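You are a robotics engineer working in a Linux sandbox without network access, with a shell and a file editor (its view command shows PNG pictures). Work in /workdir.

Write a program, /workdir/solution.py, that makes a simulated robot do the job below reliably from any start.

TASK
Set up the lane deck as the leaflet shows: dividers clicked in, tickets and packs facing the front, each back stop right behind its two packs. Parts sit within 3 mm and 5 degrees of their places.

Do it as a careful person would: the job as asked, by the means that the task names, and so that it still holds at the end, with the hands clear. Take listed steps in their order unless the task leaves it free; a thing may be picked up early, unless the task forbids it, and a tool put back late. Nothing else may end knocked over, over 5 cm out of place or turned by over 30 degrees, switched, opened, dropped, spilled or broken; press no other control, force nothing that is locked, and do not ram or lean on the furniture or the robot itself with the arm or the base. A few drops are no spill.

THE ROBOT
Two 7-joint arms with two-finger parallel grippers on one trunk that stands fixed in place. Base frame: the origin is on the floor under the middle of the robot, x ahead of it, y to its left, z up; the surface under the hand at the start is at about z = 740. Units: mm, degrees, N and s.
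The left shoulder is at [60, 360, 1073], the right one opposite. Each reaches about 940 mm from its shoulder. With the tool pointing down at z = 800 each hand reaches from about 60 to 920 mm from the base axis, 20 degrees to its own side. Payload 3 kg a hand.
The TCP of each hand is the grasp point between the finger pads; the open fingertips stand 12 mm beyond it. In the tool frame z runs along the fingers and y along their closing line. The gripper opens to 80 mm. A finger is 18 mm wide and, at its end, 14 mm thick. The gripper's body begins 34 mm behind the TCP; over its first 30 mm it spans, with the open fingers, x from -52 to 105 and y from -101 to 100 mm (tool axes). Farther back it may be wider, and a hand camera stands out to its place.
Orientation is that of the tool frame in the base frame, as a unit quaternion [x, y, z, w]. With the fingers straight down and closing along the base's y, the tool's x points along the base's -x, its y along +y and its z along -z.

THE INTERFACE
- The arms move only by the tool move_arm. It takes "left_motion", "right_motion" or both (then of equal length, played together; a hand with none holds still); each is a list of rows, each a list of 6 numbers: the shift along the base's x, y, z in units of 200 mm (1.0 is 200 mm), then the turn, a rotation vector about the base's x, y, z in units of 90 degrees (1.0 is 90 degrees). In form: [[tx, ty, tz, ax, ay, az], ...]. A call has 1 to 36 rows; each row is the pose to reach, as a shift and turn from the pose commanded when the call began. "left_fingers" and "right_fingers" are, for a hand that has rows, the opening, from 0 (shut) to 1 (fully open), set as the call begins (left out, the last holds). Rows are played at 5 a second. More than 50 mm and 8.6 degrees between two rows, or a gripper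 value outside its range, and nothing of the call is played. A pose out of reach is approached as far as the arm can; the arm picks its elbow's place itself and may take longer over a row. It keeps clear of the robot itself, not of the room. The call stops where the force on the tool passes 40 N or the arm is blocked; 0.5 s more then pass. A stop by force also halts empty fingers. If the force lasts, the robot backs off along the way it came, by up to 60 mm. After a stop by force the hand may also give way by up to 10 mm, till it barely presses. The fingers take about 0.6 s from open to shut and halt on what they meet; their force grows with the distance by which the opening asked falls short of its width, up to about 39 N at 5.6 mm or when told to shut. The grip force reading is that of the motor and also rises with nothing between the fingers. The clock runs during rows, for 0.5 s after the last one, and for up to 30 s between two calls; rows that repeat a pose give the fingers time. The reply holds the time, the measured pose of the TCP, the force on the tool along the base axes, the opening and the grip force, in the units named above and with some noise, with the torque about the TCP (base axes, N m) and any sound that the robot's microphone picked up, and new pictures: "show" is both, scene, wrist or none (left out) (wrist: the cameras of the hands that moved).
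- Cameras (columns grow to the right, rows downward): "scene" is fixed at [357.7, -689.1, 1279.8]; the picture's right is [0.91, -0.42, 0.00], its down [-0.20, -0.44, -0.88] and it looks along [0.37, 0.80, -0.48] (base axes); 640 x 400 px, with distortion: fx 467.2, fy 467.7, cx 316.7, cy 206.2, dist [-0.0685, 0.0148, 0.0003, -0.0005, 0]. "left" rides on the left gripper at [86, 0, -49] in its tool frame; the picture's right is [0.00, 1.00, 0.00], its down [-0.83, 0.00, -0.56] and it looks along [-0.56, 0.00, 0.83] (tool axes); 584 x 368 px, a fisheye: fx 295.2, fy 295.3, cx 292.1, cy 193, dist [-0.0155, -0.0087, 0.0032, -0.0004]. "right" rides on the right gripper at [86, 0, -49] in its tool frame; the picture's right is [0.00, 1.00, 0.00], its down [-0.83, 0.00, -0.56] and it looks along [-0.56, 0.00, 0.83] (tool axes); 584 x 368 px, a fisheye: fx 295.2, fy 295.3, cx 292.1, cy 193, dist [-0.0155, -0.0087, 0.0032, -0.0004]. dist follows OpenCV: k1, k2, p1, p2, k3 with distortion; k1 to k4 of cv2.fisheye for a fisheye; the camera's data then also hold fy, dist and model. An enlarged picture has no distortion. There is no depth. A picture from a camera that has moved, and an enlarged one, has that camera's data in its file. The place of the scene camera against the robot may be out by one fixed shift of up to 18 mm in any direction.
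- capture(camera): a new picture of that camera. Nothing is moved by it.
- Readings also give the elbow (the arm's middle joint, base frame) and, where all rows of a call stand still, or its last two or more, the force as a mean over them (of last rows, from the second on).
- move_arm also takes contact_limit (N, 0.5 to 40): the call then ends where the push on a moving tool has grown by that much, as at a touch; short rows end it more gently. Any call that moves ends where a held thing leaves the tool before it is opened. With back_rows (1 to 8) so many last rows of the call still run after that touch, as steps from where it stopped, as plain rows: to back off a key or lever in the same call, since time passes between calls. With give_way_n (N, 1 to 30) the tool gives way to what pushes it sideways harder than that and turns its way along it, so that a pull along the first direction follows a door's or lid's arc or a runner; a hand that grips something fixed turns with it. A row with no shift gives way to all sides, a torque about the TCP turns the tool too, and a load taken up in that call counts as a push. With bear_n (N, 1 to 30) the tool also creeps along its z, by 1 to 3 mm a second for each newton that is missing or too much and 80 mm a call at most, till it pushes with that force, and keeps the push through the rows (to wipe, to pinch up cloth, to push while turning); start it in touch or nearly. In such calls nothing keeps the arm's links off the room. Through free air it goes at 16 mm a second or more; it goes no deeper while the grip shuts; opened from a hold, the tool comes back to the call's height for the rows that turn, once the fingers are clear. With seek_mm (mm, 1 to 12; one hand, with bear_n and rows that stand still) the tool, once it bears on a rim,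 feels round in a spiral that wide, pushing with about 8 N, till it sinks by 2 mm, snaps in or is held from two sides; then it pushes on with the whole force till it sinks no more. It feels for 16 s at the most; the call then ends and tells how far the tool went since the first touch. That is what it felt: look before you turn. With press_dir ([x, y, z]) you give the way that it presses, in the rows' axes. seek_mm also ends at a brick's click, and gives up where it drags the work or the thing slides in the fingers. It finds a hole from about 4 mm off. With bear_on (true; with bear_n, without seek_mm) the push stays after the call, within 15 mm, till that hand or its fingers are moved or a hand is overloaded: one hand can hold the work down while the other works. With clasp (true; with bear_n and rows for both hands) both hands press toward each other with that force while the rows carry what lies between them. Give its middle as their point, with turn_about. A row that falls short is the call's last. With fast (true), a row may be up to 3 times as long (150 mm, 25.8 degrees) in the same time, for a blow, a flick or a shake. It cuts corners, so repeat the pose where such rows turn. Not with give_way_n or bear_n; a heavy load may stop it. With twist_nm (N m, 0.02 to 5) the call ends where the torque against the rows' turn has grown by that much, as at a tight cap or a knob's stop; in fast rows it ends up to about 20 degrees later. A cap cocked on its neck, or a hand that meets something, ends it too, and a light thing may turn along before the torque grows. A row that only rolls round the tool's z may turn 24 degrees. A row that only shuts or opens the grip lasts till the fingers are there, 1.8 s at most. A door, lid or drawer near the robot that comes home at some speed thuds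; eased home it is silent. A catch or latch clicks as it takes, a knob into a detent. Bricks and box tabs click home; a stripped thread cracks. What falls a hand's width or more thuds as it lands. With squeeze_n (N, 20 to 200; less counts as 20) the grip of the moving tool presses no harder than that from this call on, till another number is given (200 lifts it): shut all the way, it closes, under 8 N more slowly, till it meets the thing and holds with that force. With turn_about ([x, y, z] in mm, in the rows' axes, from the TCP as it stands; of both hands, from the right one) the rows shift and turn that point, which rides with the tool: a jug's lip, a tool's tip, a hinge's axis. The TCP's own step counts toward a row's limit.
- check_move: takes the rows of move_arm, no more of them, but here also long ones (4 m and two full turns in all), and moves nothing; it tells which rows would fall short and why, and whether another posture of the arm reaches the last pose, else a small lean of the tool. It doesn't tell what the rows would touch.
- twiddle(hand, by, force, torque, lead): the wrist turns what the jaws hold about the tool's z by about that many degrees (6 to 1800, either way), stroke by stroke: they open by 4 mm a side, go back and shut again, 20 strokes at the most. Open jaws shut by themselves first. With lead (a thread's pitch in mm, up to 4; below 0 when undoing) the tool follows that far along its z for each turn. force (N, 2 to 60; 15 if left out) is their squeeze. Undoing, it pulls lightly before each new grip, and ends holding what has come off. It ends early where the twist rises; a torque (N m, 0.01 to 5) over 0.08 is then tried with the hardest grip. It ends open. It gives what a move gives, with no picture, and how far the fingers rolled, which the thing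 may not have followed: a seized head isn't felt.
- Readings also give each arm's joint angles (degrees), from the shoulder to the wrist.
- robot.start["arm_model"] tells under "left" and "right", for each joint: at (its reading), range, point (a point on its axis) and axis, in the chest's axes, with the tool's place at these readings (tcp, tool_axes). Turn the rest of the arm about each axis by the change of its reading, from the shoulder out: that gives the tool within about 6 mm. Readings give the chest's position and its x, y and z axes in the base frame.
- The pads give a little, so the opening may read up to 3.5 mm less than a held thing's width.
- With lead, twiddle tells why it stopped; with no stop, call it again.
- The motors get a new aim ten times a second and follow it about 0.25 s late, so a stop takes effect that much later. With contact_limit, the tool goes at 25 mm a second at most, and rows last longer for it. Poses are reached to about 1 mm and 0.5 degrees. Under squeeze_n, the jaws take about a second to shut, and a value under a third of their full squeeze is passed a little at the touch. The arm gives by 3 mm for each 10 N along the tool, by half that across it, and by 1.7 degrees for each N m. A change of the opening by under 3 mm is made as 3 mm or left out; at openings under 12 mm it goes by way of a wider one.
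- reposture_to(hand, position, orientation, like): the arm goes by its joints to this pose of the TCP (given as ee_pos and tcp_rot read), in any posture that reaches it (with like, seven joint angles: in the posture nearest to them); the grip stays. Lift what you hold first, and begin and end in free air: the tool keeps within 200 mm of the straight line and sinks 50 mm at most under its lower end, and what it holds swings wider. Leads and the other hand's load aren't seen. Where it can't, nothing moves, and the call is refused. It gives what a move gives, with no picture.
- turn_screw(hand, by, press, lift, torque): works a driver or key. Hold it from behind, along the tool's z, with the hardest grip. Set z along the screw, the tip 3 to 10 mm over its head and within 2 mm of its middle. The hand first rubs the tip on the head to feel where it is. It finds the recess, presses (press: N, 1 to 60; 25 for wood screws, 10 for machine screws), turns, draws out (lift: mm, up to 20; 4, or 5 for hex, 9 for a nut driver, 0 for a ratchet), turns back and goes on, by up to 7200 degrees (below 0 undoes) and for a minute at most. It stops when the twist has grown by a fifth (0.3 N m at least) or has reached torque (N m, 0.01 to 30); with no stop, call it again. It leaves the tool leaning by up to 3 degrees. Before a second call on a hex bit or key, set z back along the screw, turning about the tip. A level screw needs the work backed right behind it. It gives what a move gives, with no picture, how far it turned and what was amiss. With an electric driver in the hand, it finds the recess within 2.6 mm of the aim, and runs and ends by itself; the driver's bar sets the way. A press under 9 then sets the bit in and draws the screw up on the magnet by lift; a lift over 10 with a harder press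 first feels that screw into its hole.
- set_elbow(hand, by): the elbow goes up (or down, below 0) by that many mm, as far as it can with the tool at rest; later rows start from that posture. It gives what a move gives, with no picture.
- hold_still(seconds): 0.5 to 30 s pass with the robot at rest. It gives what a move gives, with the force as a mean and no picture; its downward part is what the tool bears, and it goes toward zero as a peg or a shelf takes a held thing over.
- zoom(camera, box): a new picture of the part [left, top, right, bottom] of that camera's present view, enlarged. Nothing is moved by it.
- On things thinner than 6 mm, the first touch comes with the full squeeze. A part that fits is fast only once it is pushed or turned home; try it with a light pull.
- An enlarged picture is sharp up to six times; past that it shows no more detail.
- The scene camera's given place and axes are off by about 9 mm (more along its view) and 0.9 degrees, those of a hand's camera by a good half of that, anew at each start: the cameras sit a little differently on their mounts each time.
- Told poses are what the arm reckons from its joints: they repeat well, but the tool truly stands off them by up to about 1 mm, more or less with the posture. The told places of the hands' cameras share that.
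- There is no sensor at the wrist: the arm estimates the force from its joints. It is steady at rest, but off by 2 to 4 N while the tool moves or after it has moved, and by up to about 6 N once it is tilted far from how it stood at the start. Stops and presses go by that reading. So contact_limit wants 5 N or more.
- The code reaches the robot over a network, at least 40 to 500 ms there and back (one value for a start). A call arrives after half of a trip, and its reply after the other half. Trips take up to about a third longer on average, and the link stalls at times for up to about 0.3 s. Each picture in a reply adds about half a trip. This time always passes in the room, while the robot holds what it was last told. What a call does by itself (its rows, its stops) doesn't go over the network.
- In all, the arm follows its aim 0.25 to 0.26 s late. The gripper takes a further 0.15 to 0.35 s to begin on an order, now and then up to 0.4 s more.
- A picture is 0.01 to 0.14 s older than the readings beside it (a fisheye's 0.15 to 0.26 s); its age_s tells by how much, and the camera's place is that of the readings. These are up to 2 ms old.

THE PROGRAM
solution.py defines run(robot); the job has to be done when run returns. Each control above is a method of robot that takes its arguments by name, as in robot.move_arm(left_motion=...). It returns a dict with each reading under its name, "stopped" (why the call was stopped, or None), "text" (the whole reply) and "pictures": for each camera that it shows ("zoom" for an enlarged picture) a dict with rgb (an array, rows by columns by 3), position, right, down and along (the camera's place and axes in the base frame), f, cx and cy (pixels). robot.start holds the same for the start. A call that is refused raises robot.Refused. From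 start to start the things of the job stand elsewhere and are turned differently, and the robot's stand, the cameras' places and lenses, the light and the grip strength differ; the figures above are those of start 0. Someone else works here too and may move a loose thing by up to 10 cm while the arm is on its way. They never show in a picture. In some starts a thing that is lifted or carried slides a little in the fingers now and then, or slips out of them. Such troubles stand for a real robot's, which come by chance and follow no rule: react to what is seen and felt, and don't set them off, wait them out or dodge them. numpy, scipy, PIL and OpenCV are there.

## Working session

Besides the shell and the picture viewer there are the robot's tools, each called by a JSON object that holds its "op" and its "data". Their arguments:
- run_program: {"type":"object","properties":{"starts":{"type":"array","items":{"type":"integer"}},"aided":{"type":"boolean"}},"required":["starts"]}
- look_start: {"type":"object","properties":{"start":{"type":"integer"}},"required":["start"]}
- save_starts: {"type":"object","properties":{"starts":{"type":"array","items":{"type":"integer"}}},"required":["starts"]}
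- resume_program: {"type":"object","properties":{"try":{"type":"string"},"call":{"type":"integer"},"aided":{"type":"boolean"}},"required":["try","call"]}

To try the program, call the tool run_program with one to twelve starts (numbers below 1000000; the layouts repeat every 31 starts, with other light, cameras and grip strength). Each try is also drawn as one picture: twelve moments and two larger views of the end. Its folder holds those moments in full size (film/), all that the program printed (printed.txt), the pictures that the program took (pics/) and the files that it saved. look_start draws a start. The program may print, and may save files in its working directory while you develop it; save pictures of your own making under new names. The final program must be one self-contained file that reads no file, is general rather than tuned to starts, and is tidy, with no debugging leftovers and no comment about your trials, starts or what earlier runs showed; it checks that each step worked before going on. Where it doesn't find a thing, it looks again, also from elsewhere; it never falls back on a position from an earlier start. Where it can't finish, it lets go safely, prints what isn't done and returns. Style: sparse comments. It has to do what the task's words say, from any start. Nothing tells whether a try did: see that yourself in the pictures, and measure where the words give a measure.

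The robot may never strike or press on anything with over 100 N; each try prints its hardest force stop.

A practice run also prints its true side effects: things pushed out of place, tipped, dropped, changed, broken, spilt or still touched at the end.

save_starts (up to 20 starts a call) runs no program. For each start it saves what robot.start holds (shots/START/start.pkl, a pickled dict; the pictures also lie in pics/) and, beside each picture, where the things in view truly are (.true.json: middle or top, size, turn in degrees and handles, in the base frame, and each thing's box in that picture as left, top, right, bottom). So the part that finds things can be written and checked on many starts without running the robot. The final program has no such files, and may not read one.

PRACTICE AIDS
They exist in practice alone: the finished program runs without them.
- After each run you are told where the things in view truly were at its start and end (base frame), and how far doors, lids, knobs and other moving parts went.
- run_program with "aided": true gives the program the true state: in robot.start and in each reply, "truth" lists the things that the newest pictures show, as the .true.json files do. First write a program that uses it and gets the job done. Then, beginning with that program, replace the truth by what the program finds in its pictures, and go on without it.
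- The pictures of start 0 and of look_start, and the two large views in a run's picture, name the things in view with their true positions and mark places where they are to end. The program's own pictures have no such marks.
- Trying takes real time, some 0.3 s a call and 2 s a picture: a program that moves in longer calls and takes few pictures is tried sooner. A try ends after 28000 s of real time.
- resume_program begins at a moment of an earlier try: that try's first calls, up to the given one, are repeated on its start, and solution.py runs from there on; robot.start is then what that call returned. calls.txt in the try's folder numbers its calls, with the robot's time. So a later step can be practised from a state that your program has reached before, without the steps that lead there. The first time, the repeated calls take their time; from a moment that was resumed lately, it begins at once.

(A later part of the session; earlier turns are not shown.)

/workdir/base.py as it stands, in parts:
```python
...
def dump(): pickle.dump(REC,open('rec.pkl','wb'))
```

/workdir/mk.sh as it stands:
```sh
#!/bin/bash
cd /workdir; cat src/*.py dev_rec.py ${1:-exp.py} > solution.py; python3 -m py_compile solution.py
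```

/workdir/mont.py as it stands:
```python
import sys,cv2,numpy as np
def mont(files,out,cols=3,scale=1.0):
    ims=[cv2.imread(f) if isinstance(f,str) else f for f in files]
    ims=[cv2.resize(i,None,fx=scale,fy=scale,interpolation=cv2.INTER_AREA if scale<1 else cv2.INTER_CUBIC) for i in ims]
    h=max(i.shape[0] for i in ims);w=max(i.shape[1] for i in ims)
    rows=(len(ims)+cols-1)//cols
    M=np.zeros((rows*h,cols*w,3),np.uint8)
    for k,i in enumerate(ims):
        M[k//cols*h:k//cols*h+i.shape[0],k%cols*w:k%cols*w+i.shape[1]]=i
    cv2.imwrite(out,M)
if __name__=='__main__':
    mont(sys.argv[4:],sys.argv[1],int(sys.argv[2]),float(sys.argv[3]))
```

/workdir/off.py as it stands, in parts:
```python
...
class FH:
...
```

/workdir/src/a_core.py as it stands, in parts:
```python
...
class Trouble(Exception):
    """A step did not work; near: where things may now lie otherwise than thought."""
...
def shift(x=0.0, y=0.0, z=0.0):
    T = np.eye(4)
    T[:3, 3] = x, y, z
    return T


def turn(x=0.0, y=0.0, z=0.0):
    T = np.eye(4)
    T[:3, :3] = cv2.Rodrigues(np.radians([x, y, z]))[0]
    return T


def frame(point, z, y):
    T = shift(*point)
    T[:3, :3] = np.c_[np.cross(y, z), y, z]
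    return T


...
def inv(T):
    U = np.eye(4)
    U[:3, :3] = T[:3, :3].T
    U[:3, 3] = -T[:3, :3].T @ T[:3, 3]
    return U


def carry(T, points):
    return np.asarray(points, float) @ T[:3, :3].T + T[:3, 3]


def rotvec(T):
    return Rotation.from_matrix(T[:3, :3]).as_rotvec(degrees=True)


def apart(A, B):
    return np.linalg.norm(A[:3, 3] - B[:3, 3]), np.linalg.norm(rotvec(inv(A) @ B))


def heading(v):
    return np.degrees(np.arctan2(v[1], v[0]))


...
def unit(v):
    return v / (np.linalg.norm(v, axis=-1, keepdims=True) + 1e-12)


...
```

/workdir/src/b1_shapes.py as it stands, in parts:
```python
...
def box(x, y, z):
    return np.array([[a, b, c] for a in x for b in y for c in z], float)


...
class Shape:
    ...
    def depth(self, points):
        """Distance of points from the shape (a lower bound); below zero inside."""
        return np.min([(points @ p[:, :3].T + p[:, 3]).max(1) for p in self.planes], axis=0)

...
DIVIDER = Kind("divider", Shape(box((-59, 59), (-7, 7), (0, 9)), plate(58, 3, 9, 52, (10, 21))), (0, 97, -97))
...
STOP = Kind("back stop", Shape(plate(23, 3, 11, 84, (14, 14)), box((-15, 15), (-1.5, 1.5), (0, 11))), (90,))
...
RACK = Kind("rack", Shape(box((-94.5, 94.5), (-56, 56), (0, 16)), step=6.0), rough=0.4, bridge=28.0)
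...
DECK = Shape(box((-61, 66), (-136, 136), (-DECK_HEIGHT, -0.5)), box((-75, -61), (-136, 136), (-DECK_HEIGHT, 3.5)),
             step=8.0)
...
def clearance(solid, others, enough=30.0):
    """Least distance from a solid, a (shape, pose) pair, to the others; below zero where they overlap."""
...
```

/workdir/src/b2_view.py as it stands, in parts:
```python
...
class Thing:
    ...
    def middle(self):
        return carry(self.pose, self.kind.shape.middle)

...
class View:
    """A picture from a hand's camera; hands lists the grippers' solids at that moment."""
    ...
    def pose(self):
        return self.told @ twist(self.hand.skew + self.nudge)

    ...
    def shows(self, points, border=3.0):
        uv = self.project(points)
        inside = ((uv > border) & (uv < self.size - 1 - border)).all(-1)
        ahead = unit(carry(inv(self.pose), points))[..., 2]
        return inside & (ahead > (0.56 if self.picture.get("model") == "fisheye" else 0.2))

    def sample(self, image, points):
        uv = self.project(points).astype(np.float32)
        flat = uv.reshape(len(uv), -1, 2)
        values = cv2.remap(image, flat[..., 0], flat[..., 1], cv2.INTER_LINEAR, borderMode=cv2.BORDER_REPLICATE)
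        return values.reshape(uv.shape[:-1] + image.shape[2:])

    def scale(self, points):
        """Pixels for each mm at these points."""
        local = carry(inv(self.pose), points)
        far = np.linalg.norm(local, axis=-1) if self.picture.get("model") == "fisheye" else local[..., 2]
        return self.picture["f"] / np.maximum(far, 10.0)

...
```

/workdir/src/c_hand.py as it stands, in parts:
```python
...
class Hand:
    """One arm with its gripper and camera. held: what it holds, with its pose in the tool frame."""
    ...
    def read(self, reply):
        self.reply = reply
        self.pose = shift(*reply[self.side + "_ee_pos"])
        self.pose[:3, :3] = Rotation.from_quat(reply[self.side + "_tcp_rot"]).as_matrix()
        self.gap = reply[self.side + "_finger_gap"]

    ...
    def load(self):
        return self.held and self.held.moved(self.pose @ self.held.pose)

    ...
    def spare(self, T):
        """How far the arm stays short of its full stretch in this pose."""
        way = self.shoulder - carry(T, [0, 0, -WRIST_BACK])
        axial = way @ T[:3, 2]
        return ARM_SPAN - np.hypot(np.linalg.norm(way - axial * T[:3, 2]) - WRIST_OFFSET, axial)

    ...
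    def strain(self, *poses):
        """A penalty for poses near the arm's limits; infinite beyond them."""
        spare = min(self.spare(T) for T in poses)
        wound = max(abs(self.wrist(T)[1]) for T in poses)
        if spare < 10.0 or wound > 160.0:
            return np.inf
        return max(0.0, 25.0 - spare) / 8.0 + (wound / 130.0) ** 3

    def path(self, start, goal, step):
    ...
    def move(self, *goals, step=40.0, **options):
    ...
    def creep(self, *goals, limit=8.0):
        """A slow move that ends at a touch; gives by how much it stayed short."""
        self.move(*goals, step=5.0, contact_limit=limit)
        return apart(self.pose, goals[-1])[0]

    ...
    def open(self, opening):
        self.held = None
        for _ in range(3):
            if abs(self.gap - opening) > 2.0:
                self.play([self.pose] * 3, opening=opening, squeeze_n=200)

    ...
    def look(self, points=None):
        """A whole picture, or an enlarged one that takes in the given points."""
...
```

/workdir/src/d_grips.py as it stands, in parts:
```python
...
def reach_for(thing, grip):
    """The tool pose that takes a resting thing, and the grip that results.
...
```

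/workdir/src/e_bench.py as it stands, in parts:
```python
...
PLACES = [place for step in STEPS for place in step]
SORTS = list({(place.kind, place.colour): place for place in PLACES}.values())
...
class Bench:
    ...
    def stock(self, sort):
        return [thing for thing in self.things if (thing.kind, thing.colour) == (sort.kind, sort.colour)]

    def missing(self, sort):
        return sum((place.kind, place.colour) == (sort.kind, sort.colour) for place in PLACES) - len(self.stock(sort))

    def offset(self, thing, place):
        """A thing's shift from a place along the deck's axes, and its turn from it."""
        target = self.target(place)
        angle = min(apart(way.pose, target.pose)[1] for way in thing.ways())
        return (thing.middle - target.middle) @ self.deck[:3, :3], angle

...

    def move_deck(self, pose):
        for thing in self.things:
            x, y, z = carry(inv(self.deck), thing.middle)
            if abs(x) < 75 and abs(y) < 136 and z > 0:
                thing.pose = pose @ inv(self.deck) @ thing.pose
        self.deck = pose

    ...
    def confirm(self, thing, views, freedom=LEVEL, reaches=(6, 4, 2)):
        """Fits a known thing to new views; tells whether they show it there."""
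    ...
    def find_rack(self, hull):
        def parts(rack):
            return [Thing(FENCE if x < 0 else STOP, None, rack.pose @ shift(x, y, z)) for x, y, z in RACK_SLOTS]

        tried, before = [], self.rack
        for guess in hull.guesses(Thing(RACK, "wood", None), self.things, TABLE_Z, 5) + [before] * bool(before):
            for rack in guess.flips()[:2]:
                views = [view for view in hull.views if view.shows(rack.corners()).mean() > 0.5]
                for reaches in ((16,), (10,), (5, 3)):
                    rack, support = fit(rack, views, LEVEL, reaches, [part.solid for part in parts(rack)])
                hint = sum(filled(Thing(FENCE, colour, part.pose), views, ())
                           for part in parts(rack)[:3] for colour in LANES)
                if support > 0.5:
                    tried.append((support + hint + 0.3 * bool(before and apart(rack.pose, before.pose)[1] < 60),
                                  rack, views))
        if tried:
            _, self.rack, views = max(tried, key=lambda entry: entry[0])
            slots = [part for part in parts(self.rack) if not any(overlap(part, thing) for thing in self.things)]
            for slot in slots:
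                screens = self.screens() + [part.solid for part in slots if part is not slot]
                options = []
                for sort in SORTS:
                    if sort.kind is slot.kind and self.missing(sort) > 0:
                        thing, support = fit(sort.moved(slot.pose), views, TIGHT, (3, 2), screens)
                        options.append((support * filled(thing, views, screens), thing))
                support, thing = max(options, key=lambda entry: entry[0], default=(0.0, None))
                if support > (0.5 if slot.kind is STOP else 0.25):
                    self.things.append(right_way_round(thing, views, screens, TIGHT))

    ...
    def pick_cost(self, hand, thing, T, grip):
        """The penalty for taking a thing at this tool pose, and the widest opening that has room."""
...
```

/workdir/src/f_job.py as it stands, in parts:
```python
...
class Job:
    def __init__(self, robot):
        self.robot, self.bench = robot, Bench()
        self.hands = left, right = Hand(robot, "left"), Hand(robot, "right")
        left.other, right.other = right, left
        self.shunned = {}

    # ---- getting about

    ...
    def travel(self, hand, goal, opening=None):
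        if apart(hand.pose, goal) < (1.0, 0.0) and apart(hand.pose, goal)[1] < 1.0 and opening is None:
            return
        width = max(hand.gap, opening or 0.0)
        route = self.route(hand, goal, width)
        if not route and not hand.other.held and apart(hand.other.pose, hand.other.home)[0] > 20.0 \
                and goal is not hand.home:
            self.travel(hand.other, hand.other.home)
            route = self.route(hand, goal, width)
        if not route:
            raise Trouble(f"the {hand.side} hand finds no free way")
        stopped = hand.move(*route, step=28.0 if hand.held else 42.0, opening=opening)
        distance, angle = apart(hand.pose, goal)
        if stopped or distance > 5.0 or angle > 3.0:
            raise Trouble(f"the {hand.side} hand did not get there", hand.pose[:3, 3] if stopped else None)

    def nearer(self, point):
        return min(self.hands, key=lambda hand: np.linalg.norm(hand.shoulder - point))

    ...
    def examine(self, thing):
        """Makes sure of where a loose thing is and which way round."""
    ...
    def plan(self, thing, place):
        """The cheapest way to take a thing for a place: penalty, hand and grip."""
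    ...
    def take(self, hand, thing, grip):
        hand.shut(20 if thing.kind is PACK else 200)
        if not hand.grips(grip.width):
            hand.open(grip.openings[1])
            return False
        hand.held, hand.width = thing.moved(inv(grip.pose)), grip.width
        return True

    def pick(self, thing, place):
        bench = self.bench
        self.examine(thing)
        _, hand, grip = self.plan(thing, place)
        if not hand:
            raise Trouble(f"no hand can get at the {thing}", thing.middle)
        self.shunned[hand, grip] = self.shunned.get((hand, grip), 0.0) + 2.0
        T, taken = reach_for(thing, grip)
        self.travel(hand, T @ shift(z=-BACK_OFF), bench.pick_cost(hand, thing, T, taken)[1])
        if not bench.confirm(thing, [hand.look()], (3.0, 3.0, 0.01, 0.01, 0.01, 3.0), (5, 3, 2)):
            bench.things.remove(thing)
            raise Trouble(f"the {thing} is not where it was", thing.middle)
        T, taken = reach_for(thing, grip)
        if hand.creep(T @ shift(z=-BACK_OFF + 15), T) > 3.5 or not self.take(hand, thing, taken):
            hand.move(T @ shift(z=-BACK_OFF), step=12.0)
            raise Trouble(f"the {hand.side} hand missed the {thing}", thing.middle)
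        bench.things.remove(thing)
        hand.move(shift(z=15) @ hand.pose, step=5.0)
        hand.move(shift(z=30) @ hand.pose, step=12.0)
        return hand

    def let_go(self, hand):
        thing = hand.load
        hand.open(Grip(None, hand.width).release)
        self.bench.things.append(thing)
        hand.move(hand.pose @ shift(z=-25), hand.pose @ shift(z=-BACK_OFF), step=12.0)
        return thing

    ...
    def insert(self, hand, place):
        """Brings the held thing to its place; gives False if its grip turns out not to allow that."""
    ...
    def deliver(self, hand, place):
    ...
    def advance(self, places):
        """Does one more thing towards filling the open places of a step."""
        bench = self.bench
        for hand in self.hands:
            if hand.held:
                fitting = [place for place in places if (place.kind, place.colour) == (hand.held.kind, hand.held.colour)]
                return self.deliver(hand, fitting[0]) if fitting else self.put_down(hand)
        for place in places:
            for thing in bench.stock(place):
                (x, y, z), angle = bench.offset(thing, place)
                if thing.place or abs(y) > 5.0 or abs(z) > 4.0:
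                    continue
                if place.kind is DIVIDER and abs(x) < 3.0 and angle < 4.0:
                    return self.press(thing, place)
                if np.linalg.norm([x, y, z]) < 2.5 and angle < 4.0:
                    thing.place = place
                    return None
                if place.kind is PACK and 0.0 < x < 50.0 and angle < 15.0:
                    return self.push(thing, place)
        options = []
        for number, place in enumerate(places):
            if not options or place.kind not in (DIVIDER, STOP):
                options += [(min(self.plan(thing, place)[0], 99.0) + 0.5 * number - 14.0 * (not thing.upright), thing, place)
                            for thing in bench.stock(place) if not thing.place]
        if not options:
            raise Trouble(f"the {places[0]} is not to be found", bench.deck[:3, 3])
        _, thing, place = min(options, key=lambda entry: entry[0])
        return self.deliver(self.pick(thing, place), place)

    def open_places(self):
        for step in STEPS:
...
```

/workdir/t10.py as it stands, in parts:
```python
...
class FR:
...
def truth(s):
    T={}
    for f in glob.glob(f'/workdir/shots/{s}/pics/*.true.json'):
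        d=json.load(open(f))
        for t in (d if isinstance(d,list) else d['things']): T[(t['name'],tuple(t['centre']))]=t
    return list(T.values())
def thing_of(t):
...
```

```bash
    n=t['name']; kind=DIVIDER if 'divider' in n else FENCE if 'fence' in n else STOP if 'stop' in n else PACK
    col='blue' if kind is DIVIDER else 'white' if kind is STOP else {'aloe':'green','peach':'orange','violet':'violet'}[n.split()[0]]
    P=turn(z=t['yaw']+90*(kind is DIVIDER))
    if t['tilt']>45: P=P@turn(x=97 if kind is DIVIDER else 90)
    th=Thing(kind,col,shift(*t['centre'])@P@shift(*-kind.shape.middle))
    return th.lowered(740) if t['tilt']>45 else th
def setup(s):
    st=pickle.load(open(f'/workdir/shots/{s}/start.pkl','rb'))
    job=Job(FR(st)); b=job.bench
    V=[View(st['pictures'][h.side],h,[h.solid]) for h in job.hands]
    b.find_leaflet(V)
    b.deck,m=max((spot([v],shift(640,0,768),RIMS,(180,260),range(-21,22,3)) for v in V),key=lambda e:e[1])
    b.things=[thing_of(t) for t in truth(s)]
    F=[t for t in b.things if t.kind is FENCE]
    b.rack=Thing(RACK,'wood',shift(*np.mean([t.pose[:3,3] for t in F],0))@turn(z=heading(F[0].pose[:,0]))@shift(46,0,-6))
    return job,m
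if __name__=='__main__':
  for s in map(int,sys.argv[1:]) if sys.argv[1:] else range(31):
    job,m=setup(s); b=job.bench; t0=time.time(); out=[]
    for step in STEPS:
        places=list(step)
        while places:
            options=[]
            for number,place in enumerate(places):
                if not options or place.kind not in (DIVIDER,STOP):
                    for th in b.stock(place):
                        if not th.place:
                            c,h,g=job.plan(th,place); options.append((min(c,99)+.5*number-14*(not th.upright),c,h,g,th,place))
            if not options: out.append('MISSING'); break
            _,c,h,g,th,place=min(options,key=lambda e:e[0])
            b.things.remove(th)
            if h: 
                oc,tk=job.onward(h,reach_for(th,g)[1],place)
                out.append(f"{th.kind.name.split()[-1][0]}{h.side[0].upper()}{c:.0f}"+('' if g.width<30 else f'w{g.width}')+('H' if tk else 'S' if oc==10 else '?' if oc>=40 else ''))
            else: out.append('NONE')
            th.pose=b.target(place).pose; th.place=place; b.things.append(th); places.remove(place)
    print(s,round(m,2),*out,f'{time.time()-t0:.0f}s',flush=True)
E
timeout 560 python3 t10.py
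```

```text
0 0.97 dL0 dL1 dL1 dL0 fL1 fL1 fL0 pR0 pL0 pR1 pR0 pR0 pR1 sL0 sL1 sL2 1s
1 1.0 dL0 dL0 dL1 dL0 fL1 fL1 fL0 pR0 pR0 pR0 pR0 pR2 pR2 sL0 sL1 sL2 2s
2 0.92 dL0 dL0 dL0 dL23w52H fL1 fL1 fL4 pR0 pR0 pR0 pR1 pR0 pR0 sL0 sL0 sL0 3s
3 0.93 dR0 dL0 dL0 dL0 fL1 fL1 fL0 pR0 pR0 pR0 pR0 pR14w72S pR14w72S sL0 sL0 sL3 5s
4 0.95 dL0 dL0 dL1 dL0 fL1 fL1 NONE pR0 pR0 pR0 pR0 pR1 pR10S sL0 sL0 sL2 2s
5 1.0 dR0 dL0 dL0 dL0 fL1 fL1 fL0 pR0 pR0 pR0 pR0 pR1 pR0 sL1 sL0 sL2 1s
6 0.97 dL0 dL0 dL0 dL0 fL1 fL4 NONE pR0 pR0 pR2 pR0 pR10S pR14w72S sL2 sL5w46 sL7w46 5s
7 0.93 dL0 dL0 dL0 dL0 fL1 fL1 NONE pR0 pR0 pR0 pR0 pR2 pR1 sL0 sL0 sL2 2s
8 0.88 dR0 dL0 dL0 dL0 fL1 NONE NONE pR0 pR0 pR0 pL0 pL2 pR14w72S sL0 sL5w46 sL6w46 4s
9 1.0 dL0 dL0 dL0 dL2 fL1 fL1 fL0 pR0 pL0 pR0 pR0 pR0 pR0 sL0 sL0 sL2 1s
10 0.99 dR0 dL0 dL0 dL0 fL1 fL8 NONE pR0 pR0 pR0 pR0 pR0 pR1 sL2 sL5w46 sL7w46 1s
11 1.0 dR0 dL0 dL1 dL0 fL1 fL1 NONE pR0 pR0 pR0 pR0 pR0 pR0 sL0 sL0 sL5w46 2s
12 0.98 dL0 dL0 dL1 dL0 fL1 fL4 NONE pR0 pR0 pR0 pR0 pR2 pR0 sL1 sL0 sL2 1s
13 0.95 dL0 dL1 dL0 dR24w52H fL1 fL1 fL37H pR0 pR0 pR0 pR0 pR0 pR0 sL0 sL2 sL6w46 6s
14 0.89 dL0 dL0 dL0 dL0 fL1 fL6 NONE pR0 pR0 pL0 pR0 pR0 pR1 sL0 sL1 sL5w46 1s
15 1.0 dL0 dL0 dL0 dL1 fL1 fL1 fL0 pR0 pR0 pR0 pR0 pR0 pR0 sL0 sL0 sL2 1s
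16 1.0 dL1 dL0 dL23w52H dL24w52H fL1 fL3 NONE pR0 pR0 pR0 pR0 pR0 pR0 sL1 sL5w46 sL7w46 4s
17 1.0 dL2 dL0 dL0 dL2 fL1 fL1 fL37H pR0 pR0 pR0 pR0 pR2 pR0 sL0 sL2 sL6w46 6s
18 0.92 dL0 dL0 dL1 dL0 fL1 fL1 fL0 pR0 pR0 pR0 pR0 pR0 pR0 sL0 sL0 sL1 1s
19 1.0 dL0 dL0 dL1 dL0 fL1 fL1 NONE pR0 pL0 pR0 pR3 pR0 pR10S sL0 sL1 sL5w46 3s
20 0.99 dL0 dL0 dL1 dL2 fL1 fL1 fL1 pR0 pR0 pR0 pR2 pR0 pL5 sL0 sL2 sL4 6s
21 1.0 dL2 dL1 dL0 dL23w52H fL1 fL1 fL0 pR0 pL0 pL0 pR1 pR2 pR0 sL0 sL0 sL0 4s
22 0.97 dR0 dL0 dL0 dL0 fL1 fL1 fL0 pR0 pR0 pL1 pR0 pL0 pR0 sL1 sL2 sL3 1s
23 0.97 dR0 dL0 dL3 dL0 fL1 fL2 fL0 pR0 pR0 pR0 pR0 pR3 pR10S sL0 sL2 sL3 5s
24 1.0 dL0 dL0 dL0 dL0 fL1 fL1 fL4 pR0 pR0 pL0 pR0 pR0 pR5 sL0 sL0 sL0 2s
25 0.94 dL0 dL0 dL0 dL0 fL1 fL1 fL10 pR0 pR1 pR2 pR0 pR0 pR3 sL1 sL5w46 sL6w46 2s
26 0.99 dL0 dL1 dL0 dL23w52H fL1 fL1 fL0 pR0 pR0 pR0 pR1 pR0 pR14w72S sL0 sL0 sL0 6s
27 0.99 dL0 dL0 dL0 dL0 fL1 fL1 fL7 pR0 pR0 pR0 pR0 pR0 pR14w72S sL1 sL0 sL1 4s
28 1.0 dL0 dL0 dL0 dL1 fL1 fL1 fL3 pR0 pR0 pR0 pR0 pR0 pR3 sL0 sL2 sL6w46 4s
29 1.0 dL0 dL0 dL0 dL0 fL1 fL1 fL4 pR0 pR0 pR0 pR1 pR0 pR0 sL0 sL0 sL5w46 2s
30 0.99 dL0 dL0 dL0 dL0 fL1 fL2 NONE pR0 pR0 pR0 pR0 pR0 pR4 sL0 sL2 sL5w46 1s
```

```bash
cd /workdir && cat > t11.py <<'E'
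from t10 import *
st=pickle.load(open('/workdir/shots/0/start.pkl','rb'))
for s in range(31):
    st=pickle.load(open(f'/workdir/shots/{s}/start.pkl','rb'))
    L=Hand(FR(st),'left')
    F=sorted([thing_of(t) for t in truth(s) if 'fence' in t['name']],key=lambda t:t.middle[0])
    def sp(t,ax,a,roll=0):
        z=carry(turn(*(roll*X))@turn(*(a*ax)),-Z); 
        return L.spare(t.pose@frame(np.array([0,0,40])+9*z,z,unit(np.cross(z,X)) if ax is Y else X))
    far=F[2]
    if sp(far,Y,0)<12: print(s,''.join(t.colour[0] for t in F),far.middle[:2],round(heading(far.pose[:,0])),'vert',[round(sp(t,Y,0)) for t in F],'pitch',[round(max(sp(far,Y,a),sp(far,Y,-a))) for a in (15,30,45)],'roll',[round(max(sp(far,Y,0,a),sp(far,Y,0,-a))) for a in (4,8,15,20)])
E
python3 t11.py
```

```text
2 vgo [865. 304.] -113 vert [69, 32, -6] pitch [8, 15, 17] roll [6, 18, 36, 47]
4 vgo [871. 324.] -107 vert [67, 29, -10] pitch [0, 4, 3] roll [2, 14, 32, 43]
6 vgo [893. 316.] -78 vert [44, 6, -32] pitch [-22, -17, -17] roll [-20, -9, 10, 21]
7 vgo [856. 457.] -91 vert [78, 39, 0] pitch [4, 4, -2] roll [12, 24, 43, 54]
8 vgo [897. 294.] -93 vert [42, 2, -38] pitch [-39, -44, -53] roll [-25, -13, 6, 18]
10 vgo [894. 266.] -86 vert [40, 1, -38] pitch [-31, -29, -32] roll [-25, -13, 5, 17]
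11 vgo [860. 276.] -97 vert [76, 36, -3] pitch [-4, -10, -20] roll [10, 22, 40, 52]
12 vgo [904. 296.] -122 vert [25, -10, -45] pitch [-25, -11, -4] roll [-33, -23, -6, 5]
13 vgo [862. 291.] -79 vert [73, 34, -3] pitch [7, 13, 13] roll [9, 20, 38, 49]
14 vgo [895. 281.] -107 vert [40, 2, -37] pitch [-30, -27, -29] roll [-25, -13, 6, 17]
16 vgo [888. 410.] -69 vert [48, 10, -28] pitch [-16, -9, -8] roll [-16, -5, 14, 25]
17 vgo [861. 309.] -76 vert [74, 37, -1] pitch [11, 18, 19] roll [11, 22, 40, 51]
19 vgo [871. 355.] -88 vert [70, 30, -9] pitch [-10, -14, -24] roll [3, 15, 34, 45]
24 vgo [864. 333.] -108 vert [73, 35, -3] pitch [8, 13, 14] roll [9, 21, 39, 50]
25 vgo [874. 319.] -74 vert [61, 23, -14] pitch [0, 7, 9] roll [-2, 10, 28, 39]
27 vgo [870. 271.] -115 vert [61, 24, -13] pitch [0, 7, 9] roll [-1, 10, 28, 39]
28 vgo [852. 332.] -70 vert [83, 46, 9] pitch [24, 34, 37] roll [21, 32, 49, 60]
29 vgo [850. 301.] -84 vert [87, 47, 9] pitch [15, 17, 13] roll [22, 33, 52, 63]
30 vgo [871. 246.] -95 vert [62, 22, -17] pitch [-17, -21, -30] roll [-5, 7, 26, 38]
```

```bash
cd /workdir && cat > t9.py <<'E'
from off import *
rack=shift(775,365,740)@turn(z=-54)@shift(46,0,0)
ims=[]
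for run in ('009','010'):
    R=pickle.load(open(f'runs/{run}_start0/rec.pkl','rb'))
    for r in R:
        v=View(r['pic'],FH())
        c=carry(rack,[0,0,16])
        if v.shows(carry(rack,box((-90,90),(-50,50),(16,)))).all() and v.scale(c)>1.0:
            x,y=np.meshgrid(np.arange(-105,105,.35),np.arange(65,-65,-.35))
            im=np.uint8(np.clip(v.sample(v.rgb,carry(rack,np.stack([x,y,0*x+16],-1)))*1.2,0,255))[:,:,::-1].copy()
            cv2.putText(im,f"{run} {r['tag']} {v.scale(c):.1f}",(3,15),0,.5,(0,0,255),2); ims.append(im)
print(len(ims))
mont(ims[-9:],'v/a.png',3)
E
python3 t9.py; python3 - <<'E'
import sys; sys.path.insert(0,'/workdir')
from t10 import *
print([''.join(t.colour[0] for t in sorted([thing_of(t) for t in truth(s) if 'fence' in t['name']],key=lambda t:t.middle[0])) for s in range(31)])
E
```

```text
5
['vgo', 'vgo', 'vgo', 'vgo', 'vgo', 'vgo', 'vgo', 'vgo', 'vgo', 'vgo', 'vgo', 'vgo', 'vgo', 'vgo', 'vgo', 'vgo', 'vgo', 'vgo', 'vgo', 'vgo', 'vgo', 'vgo', 'vgo', 'vgo', 'vgo', 'vgo', 'vgo', 'vgo', 'vgo', 'vgo', 'vgo']
```

View /workdir/v/a.png

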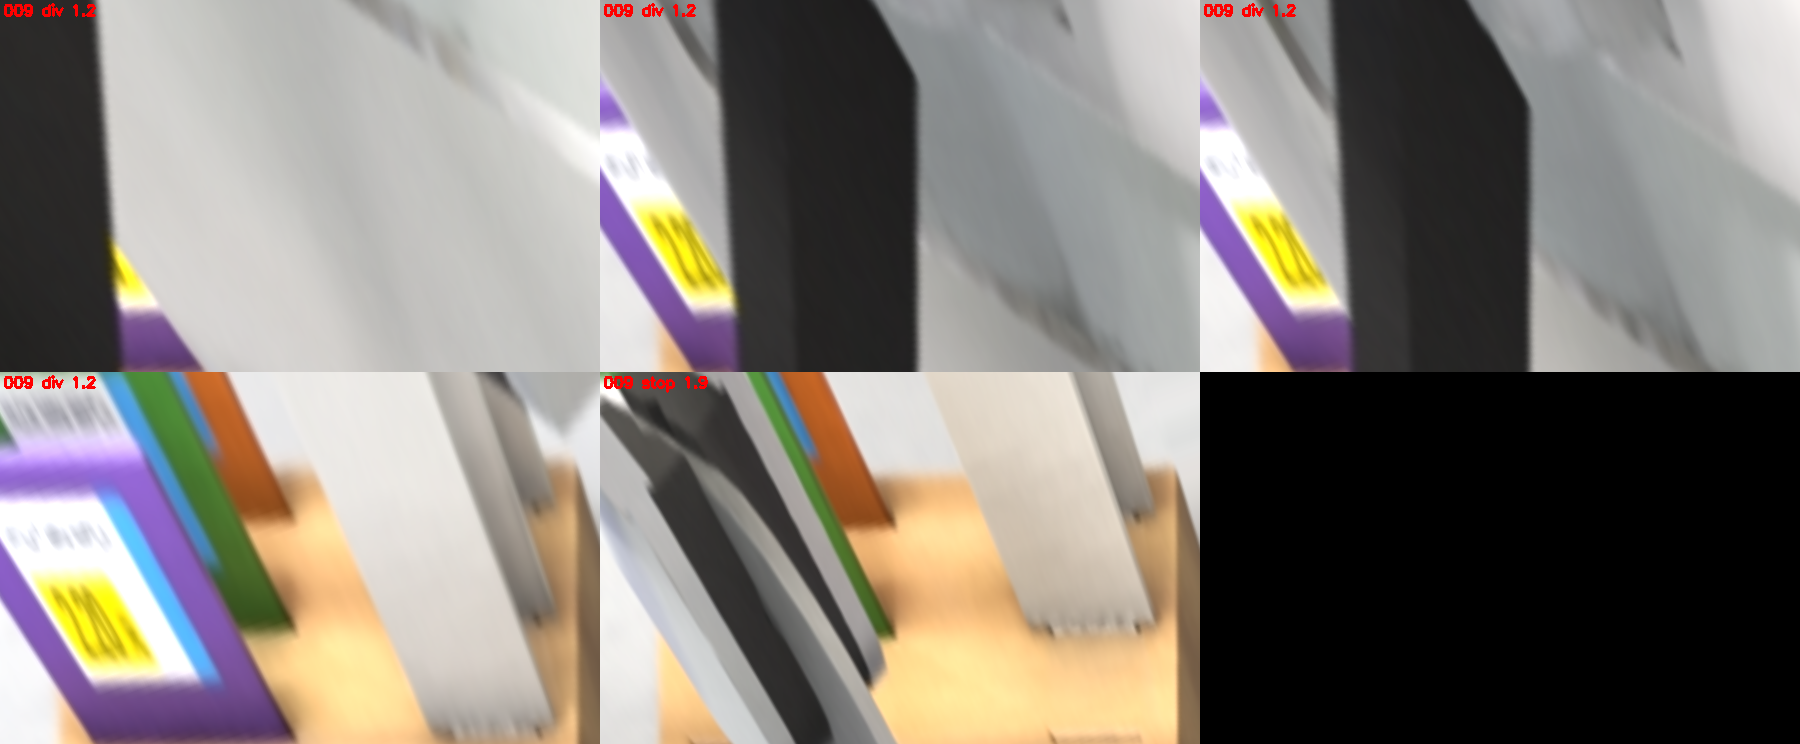

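```bash
cd /workdir && python3 - <<'E'
p='/workdir/src/f_job.py'; s=open(p).read()
old=s[s.index("    def pick(self, thing, place):"):s.index("    def let_go(self, hand):")]
new='''    def grasp(self, hand, thing, grip):
        bench = self.bench
        self.shunned[hand, grip] = self.shunned.get((hand, grip), 0.0) + 2.0
        T, taken = reach_for(thing, grip)
        self.travel(hand, T @ shift(z=-BACK_OFF), bench.pick_cost(hand, thing, T, taken)[1])
        if not bench.confirm(thing, [hand.look()], (3.0, 3.0, 0.01, 0.01, 0.01, 3.0), (5, 3, 2)):
            bench.things.remove(thing)
            raise Trouble(f"the {thing} is not where it was", thing.middle)
        T, taken = reach_for(thing, grip)
        if hand.creep(T @ shift(z=-BACK_OFF + 15), T) > 3.5 or not self.take(hand, thing, taken):
            hand.move(T @ shift(z=-BACK_OFF), step=12.0)
            raise Trouble(f"the {hand.side} hand missed the {thing}", thing.middle)
        bench.things.remove(thing)

    def pick(self, thing, place):
        self.examine(thing)
        _, hand, grip = self.plan(thing, place)
        if not hand:
            raise Trouble(f"no hand can get at the {thing}", thing.middle)
        self.grasp(hand, thing, grip)
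        hand.move(shift(z=15) @ hand.pose, step=5.0)
        hand.move(shift(z=30) @ hand.pose, step=12.0)
        return hand

    def rack_way(self):
        """How to slide the rack: nearer while parts in it are out of reach, and back once none is."""
        bench, parts = self.bench, self.bench.racked()
        hand = self.nearer(bench.rack.middle)
        solids = [(DECK, bench.deck), bench.leaflet.solid] + [thing.bulk for thing in bench.things if thing not in parts]

        def spare(way):
            return min(max(hand.spare(shift(*way) @ part.pose @ grip.pose) for grip in GRIPS[part.kind] if grip.cost < 1.5)
                       for part in parts)

        def free(way):
            return all(clearance((RACK.shape, shift(*way * share) @ bench.rack.pose), solids) > 6.0 for share in (0.5, 1))

        if np.linalg.norm(self.drawn) > 12.0:
            shares = (1.0, 0.8, 0.6) if len(parts) == 1 else (1.0,)
            return next((way for way in np.outer(shares, -self.drawn) if spare(way) > 14.0 and free(way)), None)
        if spare(np.zeros(3)) > 14.0:
            return None
        toward = heading(hand.shoulder - bench.rack.middle)
        ways = [carry(turn(z=toward + angle), (length, 0, 0)) for length in range(20, 121, 10) for angle in (0, -25, 25, -50, 50)]
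        return max(filter(free, ways), key=lambda way: min(spare(way), 25.0), default=None)

    def slide_rack(self, way):
        """Slides the rack over the table, holding it by the nearest part that stands in it."""
        bench, hand = self.bench, self.nearer(self.bench.rack.middle)
        thing = min(bench.racked(), key=lambda part: np.linalg.norm(part.middle - hand.shoulder))
        self.examine(thing)
        cost, grip = min(((bench.pick_cost(hand, thing, thing.pose @ grip.pose, grip)[0]
                           + hand.strain(shift(*way) @ thing.pose @ grip.pose), grip)
                          for grip in GRIPS[thing.kind] if grip.cost < 3.0), key=lambda entry: entry[0])
        if cost == np.inf:
            raise Trouble("the rack is out of reach", thing.middle)
        self.grasp(hand, thing, grip)
        start = hand.pose
        hand.creep(shift(*way) @ start, limit=10.0)
        way = (hand.pose - start)[:3, 3] * [1, 1, 0]
        for part in bench.racked() + [bench.rack]:
            part.pose = shift(*way) @ part.pose
        self.drawn = self.drawn + way
        self.let_go(hand)

'''
s=s.replace(old,new)
s=s.replace("        self.shunned = {}\n\n","        self.shunned, self.drawn = {}, np.zeros(3)\n\n")
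old=s[s.index("        options = []\n        for number, place in enumerate(places):"):s.index("        if not options:\n            raise Trouble(f\"the {places[0]}")]
new='''        if any(thing.kind is places[0].kind for thing in bench.racked()):
            way = self.rack_way()
            if way is not None:
                return self.slide_rack(way)
        thing, place = self.choose(places)
        return self.deliver(self.pick(thing, place), place)

    def choose(self, places):
        """The easiest thing to place next; lying things go first, and stops from the far end of the rack."""
        options = []
        for number, place in enumerate(places[:1] if places[0].kind in (DIVIDER, STOP) else places):
            for thing in self.bench.stock(place):
                if not thing.place:
                    urge = 25.0 * (not thing.upright) + 0.1 * thing.middle[0] * (thing.kind is STOP)
                    options.append((min(self.plan(thing, place)[0], 99.0) + 0.5 * number - urge, thing, place))
'''
s=s.replace(old,new)
s=s.replace('''        _, thing, place = min(options, key=lambda entry: entry[0])
        return self.deliver(self.pick(thing, place), place)

    def open''','''        return min(options, key=lambda entry: entry[0])[1:]

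    def open''')
s=s.replace("if apart(hand.pose, goal) < (1.0, 0.0) and apart(hand.pose, goal)[1] < 1.0 and opening is None:","if max(apart(hand.pose, goal)) < 0.8 and (opening is None or abs(opening - hand.gap) < 2.0):")
open(p,'w').write(s)
p='/workdir/src/e_bench.py'; s=open(p).read()
s=s.replace('''    def move_deck(self, pose):''','''    def racked(self):
        return [thing for thing in self.things if self.rack and thing.upright
                and RACK.shape.depth(carry(inv(self.rack.pose) @ thing.pose, [(0, 0, 2)]))[0] < 0]

    def move_deck(self, pose):''')
open(p,'w').write(s)
p='/workdir/t10.py'; s=open(p).read()
old=s[s.index("            options=[]"):s.index("            b.things.remove(th)")]
new='''            if any(t.kind is places[0].kind for t in b.racked()):
                way=job.rack_way()
                if way is not None:
                    out.append(f'[{way[0]:.0f},{way[1]:.0f}]')
                    for p in b.racked()+[b.rack]: p.pose=shift(*way)@p.pose
                    job.drawn=job.drawn+way
            th,place=job.choose(places); c,h,g=job.plan(th,place)
'''
s=s.replace(old,new); open(p,'w').write(s)
E
cat > dev_rec.py <<'E'


import pickle as _pk, time as _tm, traceback as _tb
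np.set_printoptions(suppress=True, linewidth=190, precision=1)
REC=[]; STACK=[]; J=[None]; CALLS=[0]; STATES={}
def _p(*a): print('  '*len(STACK)+' '.join(str(x) for x in a),flush=True)
def _ser(t): return (t.kind.name,t.colour,t.pose.copy(),PLACES.index(t.place) if t.place else None,t.clicked) if t else None
def _state():
    b=J[0].bench
    return dict(deck=None if b.deck is None else b.deck.copy(),rack=_ser(b.rack),leaflet=_ser(b.leaflet),things=[_ser(t) for t in b.things],held=[_ser(h.held) for h in J[0].hands],skew=[h.skew.copy() for h in J[0].hands],drawn=J[0].drawn)
_look=Hand.look
def _rlook(self,points=None):
    v=_look(self,points); v.n=len(REC)
    pic=dict(v.picture); pic['rgb']=cv2.imencode('.png',pic['rgb'])[1]
    REC.append(dict(tag='/'.join(STACK),side=self.side,pic=pic,poses=[(h.pose.copy(),h.gap) for h in (self,self.other)],state=_state(),truth=self.reply.get('truth')))
    return v
Hand.look=_rlook
def _fmt(x):
    if isinstance(x,Hand): return x.side
    if isinstance(x,Thing): return f'<{x} {x.middle} h{heading(x.pose[:,0]):.0f} u{x.pose[2,2]:.2f}>'
    if isinstance(x,Grip): return f'grip(w{x.width} at{x.pose[:3,3]} in{x.pose[:3,2]})'
    if isinstance(x,np.ndarray): return str(x if x.ndim==1 else x[:3,3])
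    if isinstance(x,(list,tuple)) and x and isinstance(x[0],View): return 'views'+str([getattr(v,'n',-1) for v in x])
    return str(x)[:40] if not isinstance(x,list) else ''
def _wrap(cls,name,show=True,after=None,before=None):
    f=getattr(cls,name)
    def g(self,*a,**k):
        if show: _p(name,*map(_fmt,a),f't={max(h.reply["time_s"] for h in J[0].hands):.0f}')
        memo=before(self,*a,**k) if before else None
        STACK.append(name)
        try:
            r=f(self,*a,**k)
            if after: after(self,r,memo,*a,**k)
            return r
        finally: STACK.pop()
    setattr(cls,name,g)
def _d(A,B): T=inv(A)@B; return np.r_[T[:3,3],rotvec(T)]
_fit=fit; LAST=[0]
def fit(*a,**k):
    r=_fit(*a,**k); LAST[0]=r[1]; return r
_reg=register
def register(views,*a,**k):
    r=_reg(views,*a,**k); LAST.append(round(r[1],2)); return r
for n in 'begin pick slide_rack hand_over put_down insert press push search grasp'.split(): _wrap(Job,n)
def _stock(s,r,m,*a,**k):
    for t in s.things:
        if not t.place: _p(_fmt(t))
    _p('rack',_fmt(s.rack),'missing',[str(x) for x in SORTS if s.missing(x)],'seated',sum(bool(t.place) for t in s.things))
_wrap(Bench,'take_stock',after=_stock)
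_wrap(Job,'survey'); _wrap(Job,'examine',False); _wrap(Job,'gauge',False)
_wrap(Job,'click',False,lambda s,r,m,h:_p('click',r))
_wrap(Job,'check',False,lambda s,r,m,h,t,p:_p('CHECK',t,*np.round(np.r_[s.bench.offset(t,p)],1),'seated' if t.place else 'NOT SEATED'))
_wrap(Job,'inspect',False,lambda s,r,m,h,v,*a,**k:_p('inspect',_fmt(v),_d(m,h.held.pose),round(LAST[0],2)),lambda s,h,*a,**k:h.held.pose.copy())
_wrap(Bench,'confirm',False,lambda s,r,m,t,v,*a,**k:(not r or 'take_stock' not in STACK) and _p('confirm',t,_fmt(v),r,_d(m,t.pose),round(LAST[0],2)),lambda s,t,*a,**k:t.pose.copy())
_wrap(Bench,'track_deck',False,lambda s,r,m,v,*a,**k:_p('deck',_d(m,s.deck)[[0,1,5]],LAST[-1],[round(float(np.linalg.norm(x.nudge[:3])),1) for x in v]),lambda s,*a,**k:s.deck.copy())
_play=Hand.play
def _rplay(self,poses,opening=None,**o):
    try: return _play(self,poses,opening,**o)
    finally:
        r=self.reply
        if r['stopped'] or r.get('heard') or 'click' in STACK or (apart(self.pose,poses[-1])[0]>2.5):
            _p('~',self.side,(r['stopped'] or '')[:70],r.get('heard',''),'short',round(apart(self.pose,poses[-1])[0],1),'F',r[self.side+'_contact_force'],'gap',self.gap)
Hand.play=_rplay
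_init=Job.__init__
def _rinit(self,robot): _init(self,robot); J[0]=self
Job.__init__=_rinit
_run=run
def run(robot):
    t0=_tm.time()
    try: (globals().get('dev') or _run)(robot)
    except Exception: print(_tb.format_exc())
    _pk.dump(REC,open('rec.pkl','wb'))
    print('real',round(_tm.time()-t0),'sim',max(h.reply['time_s'] for h in J[0].hands),'looks',len(REC))
E
echo "" > exp.py; ./mk.sh; timeout 560 python3 t10.py
```

```text
0 0.97 dL0 dL1 dL1 dL0 fL1 fL1 fL0 pR0 pL0 pR1 pR0 pR0 pR1 sL2 sL1 sL0 2s
1 1.0 dL0 dL0 dL1 dL0 fL1 fL1 fL0 pR0 pR0 pR0 pR0 pR2 pR2 sL2 sL2 sL0 3s
2 0.92 dL0 dL23w52H dL0 dL0 [-20,2] fL1 fL1 fL1 pR0 pR0 pR0 pR1 pR0 pR0 [20,-2] sL0 sL0 sL0 3s
3 0.93 dR0 dL0 dL0 dL0 [-14,14] fL1 fL1 fL0 pR0 pR0 pR0 pR0 pR14w72S pR14w72S sL2 [14,-14] sL0 sL0 7s
4 0.95 dL0 dL0 dL1 dL0 [-30,3] fL1 fL1 fL1 pR0 pR0 pR0 pR0 pR1 pR10S [30,-3] sL2 sL0 sL0 3s
5 1.0 dR0 dL0 dL0 dL0 fL1 fL1 fL0 pR0 pR0 pR0 pR0 pR1 pR0 sL2 sL0 sL0 2s
6 0.97 dL0 dL0 dL0 dL0 [-79,10] fL1 fL1 fL0 pR0 pR0 pR2 pR0 pR10S pR14w72S sL1 sL0 [79,-10] sL1 6s
7 0.93 dL0 dL0 dL0 dL0 [-30,-2] fL1 fL1 fL0 pR0 pR0 pR0 pR0 pR2 pR1 sL0 [30,2] sL0 sL0 3s
8 0.88 dR0 dL0 dL0 dL0 [-69,10] fL1 fL1 fL0 pR0 pR0 pR0 pL0 pL2 pR14w72S sL0 sL0 [69,-10] sL0 5s
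9 1.0 dL0 dL0 dL0 dL2 fL1 fL1 fL0 pR0 pL0 pR0 pR0 pR0 pR0 sL3 sL0 sL0 1s
10 0.99 dR0 dL0 dL0 dL0 [-79,14] fL1 fL1 fL0 pR0 pR0 pR0 pR0 pR0 pR1 sL2 sL0 [79,-14] sL1 2s
11 1.0 dR0 dL0 dL1 dL0 [-30,5] fL1 fL1 fL0 pR0 pR0 pR0 pR0 pR0 pR0 sL0 [30,-5] sL0 sL0 2s
12 0.98 dL0 dL0 dL1 dL0 [-60,6] fL1 fL1 fL1 pR0 pR0 pR0 pR0 pR2 pR0 [60,-6] sL2 sL1 sL0 2s
13 0.95 dL0 dL1 dL25w52H dL0 [-49,8] fL1 fL1 fL0 pR0 pR0 pR0 pR0 pR0 pR0 sL2 [49,-8] sL2 sL0 3s
14 0.89 dL0 dL0 dL0 dL0 [-59,8] fL1 fL2 fL0 pR0 pR0 pL0 pR0 pR0 pR1 sL0 [59,-8] sL1 sL0 1s
15 1.0 dL0 dL0 dL0 dL1 fL1 fL1 fL0 pR0 pR0 pR0 pR0 pR0 pR0 sL2 sL0 sL0 1s
16 1.0 dL1 dL0 dL23w52H dL24w52H [-70,1] fL1 fL1 fL0 pR0 pR0 pR0 pR0 pR0 pR0 sL2 sL0 [70,-1] sL1 6s
17 1.0 dL2 dL0 dL0 dL2 [-50,7] fL1 fL1 fL0 pR0 pR0 pR0 pR0 pR2 pR0 sL2 [50,-7] sL2 sL0 2s
18 0.92 dL0 dL0 dL1 dL0 fL1 fL1 fL0 pR0 pR0 pR0 pR0 pR0 pR0 sL2 sL0 sL0 1s
19 1.0 dL0 dL0 dL1 dL0 [-40,3] fL1 fL1 fL0 pR0 pL0 pR0 pR3 pR0 pR10S sL1 [40,-3] sL1 sL0 4s
20 0.99 dL0 dL0 dL1 dL2 [-30,2] fL1 fL1 fL0 pR0 pR0 pR0 pR2 pR0 pL5 sL2 [30,-2] sL2 sL0 8s
21 1.0 dL24w52H dL2 dL1 dL0 fL1 fL1 fL0 pR0 pL0 pL0 pR1 pR2 pR0 sL0 sL0 sL0 3s
22 0.97 dR0 dL0 dL0 dL0 [-39,8] fL1 fL1 fL0 pR0 pR0 pL1 pR0 pL0 pR0 sL2 [39,-8] sL2 sL1 1s
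23 0.97 dR0 dL0 dL3 dL0 [-28,10] fL1 fL1 fL0 pR0 pR0 pR0 pR0 pR3 pR10S sL2 [28,-10] sL1 sL0 6s
24 1.0 dL0 dL0 dL0 dL0 [-20,2] fL1 fL1 fL1 pR0 pR0 pL0 pR0 pR0 pR5 [20,-2] sL1 sL0 sL0 3s
25 0.94 dL0 dL0 dL0 dL0 [-60,7] fL1 fL1 fL0 pR0 pR1 pR2 pR0 pR0 pR3 sL1 sL0 [60,-7] sL1 2s
26 0.99 dL0 dL1 dL0 dL23w52H fL1 fL1 fL0 pR0 pR0 pR0 pR1 pR0 pR14w72S sL0 sL0 sL0 8s
27 0.99 dL0 dL0 dL0 dL0 [-30,4] fL1 fL1 fL1 pR0 pR0 pR0 pR0 pR0 pR14w72S [30,-4] sL1 sL1 sL0 5s
28 1.0 dL0 dL0 dL0 dL1 [-40,4] fL1 fL1 fL0 pR0 pR0 pR0 pR0 pR0 pR3 sL2 [40,-4] sL2 sL0 4s
29 1.0 dL0 dL0 dL0 dL0 [-30,4] fL1 fL1 fL0 pR0 pR0 pR0 pR1 pR0 pR0 sL1 [30,-4] sL0 sL0 1s
30 0.99 dL0 dL0 dL0 dL0 [-38,70] fL1 fL1 fL0 pR0 pR0 pR0 pR0 pR0 pR4 sL0 [38,-70] sL2 sL0 2s
```

{"op": "run_program", "data": {"starts": [32], "aided": true}}

```text
start 32: the program ran to its end; ended at 126 s after 53 calls; force stops 0; side effects: none; picture: runs/013_start32/film.png
truly, at the start (base frame, mm): aloe price fence middle [778.0, 299.0, 766.0], turned -59.0 degrees; back stop middle [800.0, 184.0, 788.0], turned -59.0 degrees; aloe mini wipes pack middle [539.0, -185.0, 768.0], turned -138.0 degrees; aloe mini wipes pack middle [730.0, -336.0, 768.0], turned -60.0 degrees; peach price fence middle [812.0, 319.0, 766.0], turned -59.0 degrees; back stop middle [834.0, 204.0, 788.0], turned -59.0 degrees; peach mini wipes pack middle [693.0, -184.0, 768.0], turned -99.0 degrees; peach mini wipes pack middle [503.0, -335.0, 768.0], turned -59.0 degrees; violet price fence middle [744.0, 278.0, 766.0], turned -59.0 degrees; back stop middle [869.0, 225.0, 788.0], turned -59.0 degrees; violet mini wipes pack middle [747.0, -178.0, 768.0], turned 91.0 degrees; violet mini wipes pack middle [617.0, -325.0, 768.0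], turned -91.0 degrees; lane divider middle [610.0, 207.0, 766.0], turned -74.0 degrees; lane divider middle [618.0, 270.0, 766.0], turned -88.0 degrees; lane divider middle [581.0, 312.0, 766.0], turned -91.0 degrees; lane divider middle [612.0, 370.0, 766.0], turned -93.0 degrees
truly, at the end (base frame, mm): aloe price fence middle [778.0, 299.0, 766.0], turned -59.0 degrees; back stop middle [800.0, 184.0, 788.0], turned -59.0 degrees; aloe mini wipes pack middle [539.0, -185.0, 768.0], turned -138.0 degrees; aloe mini wipes pack middle [730.0, -336.0, 768.0], turned -60.0 degrees; peach price fence middle [812.0, 319.0, 766.0], turned -59.0 degrees; back stop middle [834.0, 204.0, 788.0], turned -59.0 degrees; peach mini wipes pack middle [693.0, -184.0, 768.0], turned -99.0 degrees; peach mini wipes pack middle [503.0, -335.0, 768.0], turned -59.0 degrees; violet price fence middle [744.0, 278.0, 766.0], turned -59.0 degrees; back stop middle [869.0, 225.0, 788.0], turned -59.0 degrees; violet mini wipes pack middle [747.0, -178.0, 768.0], turned 91.0 degrees; violet mini wipes pack middle [617.0, -325.0, 768.0], turned -91.0 degrees; lane divider middle [610.0, 207.0, 766.0], turned -74.0 degrees; lane divider middle [618.0, 270.0, 766.0], turned -88.0 degrees; lane divider middle [581.0, 312.0, 766.0], turned -91.0 degrees; lane divider middle [440.0, 361.0, 766.0], turned -180.0 degrees
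lse t=74
    <violet price fence [743.7 277.7 766. ] h-59 u1.00>
    <green price fence [778.1 297.9 766. ] h-59 u1.00>
    <orange price fence [812.1 318.5 766. ] h-59 u1.00>
    <back stop [799.9 183.7 788. ] h-61 u1.00>
    <back stop [834.1 204.4 788. ] h-60 u1.00>
    <back stop [869.3 222.4 788. ] h-57 u1.00>
    <divider [580.9 310.7 766. ] h-1 u1.00>
    <divider [609.9 206.  766. ] h16 u1.00>
    <divider [612.1 368.6 766. ] h-3 u1.00>
    <divider [618.3 268.7 766. ] h2 u1.00>
    <violet pack [ 745.6 -178.3  768. ] h88 u-1.00>
    <violet pack [ 618.9 -324.   768. ] h-93 u1.00>
    <orange pack [ 505.3 -333.5  768. ] h-60 u-1.00>
    <orange pack [ 693.7 -185.7  768. ] h-100 u1.00>
    <green pack [ 539.5 -185.2  768. ] h-134 u1.00>
    <green pack [ 729.9 -336.7  768. ] h-60 u1.00>
    rack <rack [801.1 258.9 748. ] h-59 u1.00> missing [] seated 0
pick <divider [612.1 368.6 766. ] h-3 u1.00> <divider [   0. -120.   16.] h0 u1.00> t=74
      confirm divider views[16] True [ 1.6 -1.9  0.  -0.  -0.   0.4] 0.68
  grasp left <divider [613.7 366.6 766. ] h-2 u1.00> grip(w3 at[ 0.  0. 41.] in[ 0.  0. -1.]) t=89
      confirm divider views[17] True [-1.2  2.3 -0.  -0.   0.  -0.5] 0.98
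insert left <divider [   0. -120.   16.] h0 u1.00> t=105
the right hand finds no view of the divider
insert left <divider [   0. -120.   16.] h0 u1.00> t=105
the right hand finds no view of the divider
insert left <divider [   0. -120.   16.] h0 u1.00> t=105
the right hand finds no view of the divider
insert left <divider [   0. -120.   16.] h0 u1.00> t=105
the right hand finds no view of the divider
insert left <divider [   0. -120.   16.] h0 u1.00> t=105
the right hand finds no view of the divider
insert left <divider [   0. -120.   16.] h0 u1.00> t=105
the right hand finds no view of the divider
insert left <divider [   0. -120.   16.] h0 u1.00> t=105
the right hand finds no view of the divider
insert left <divider [   0. -120.   16.] h0 u1.00> t=105
the right hand finds no view of the divider
insert left <divider [   0. -120.   16.] h0 u1.00> t=105
the right hand finds no view of the divider
put_down left t=105
  ~ left stopped in row 13 (left hand): the force on the tool changed by as muc  short 4.5 F [0.2, 0.8, -0.4] gap 3.1
Not in place: divider, divider, divider, divider, violet price fence, orange price fence, green price fence, violet pack, orange pack, green pack, violet pack, orange pack, green pack, back stop, back stop, back stop
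real 132 sim 126.2 looks 18
```

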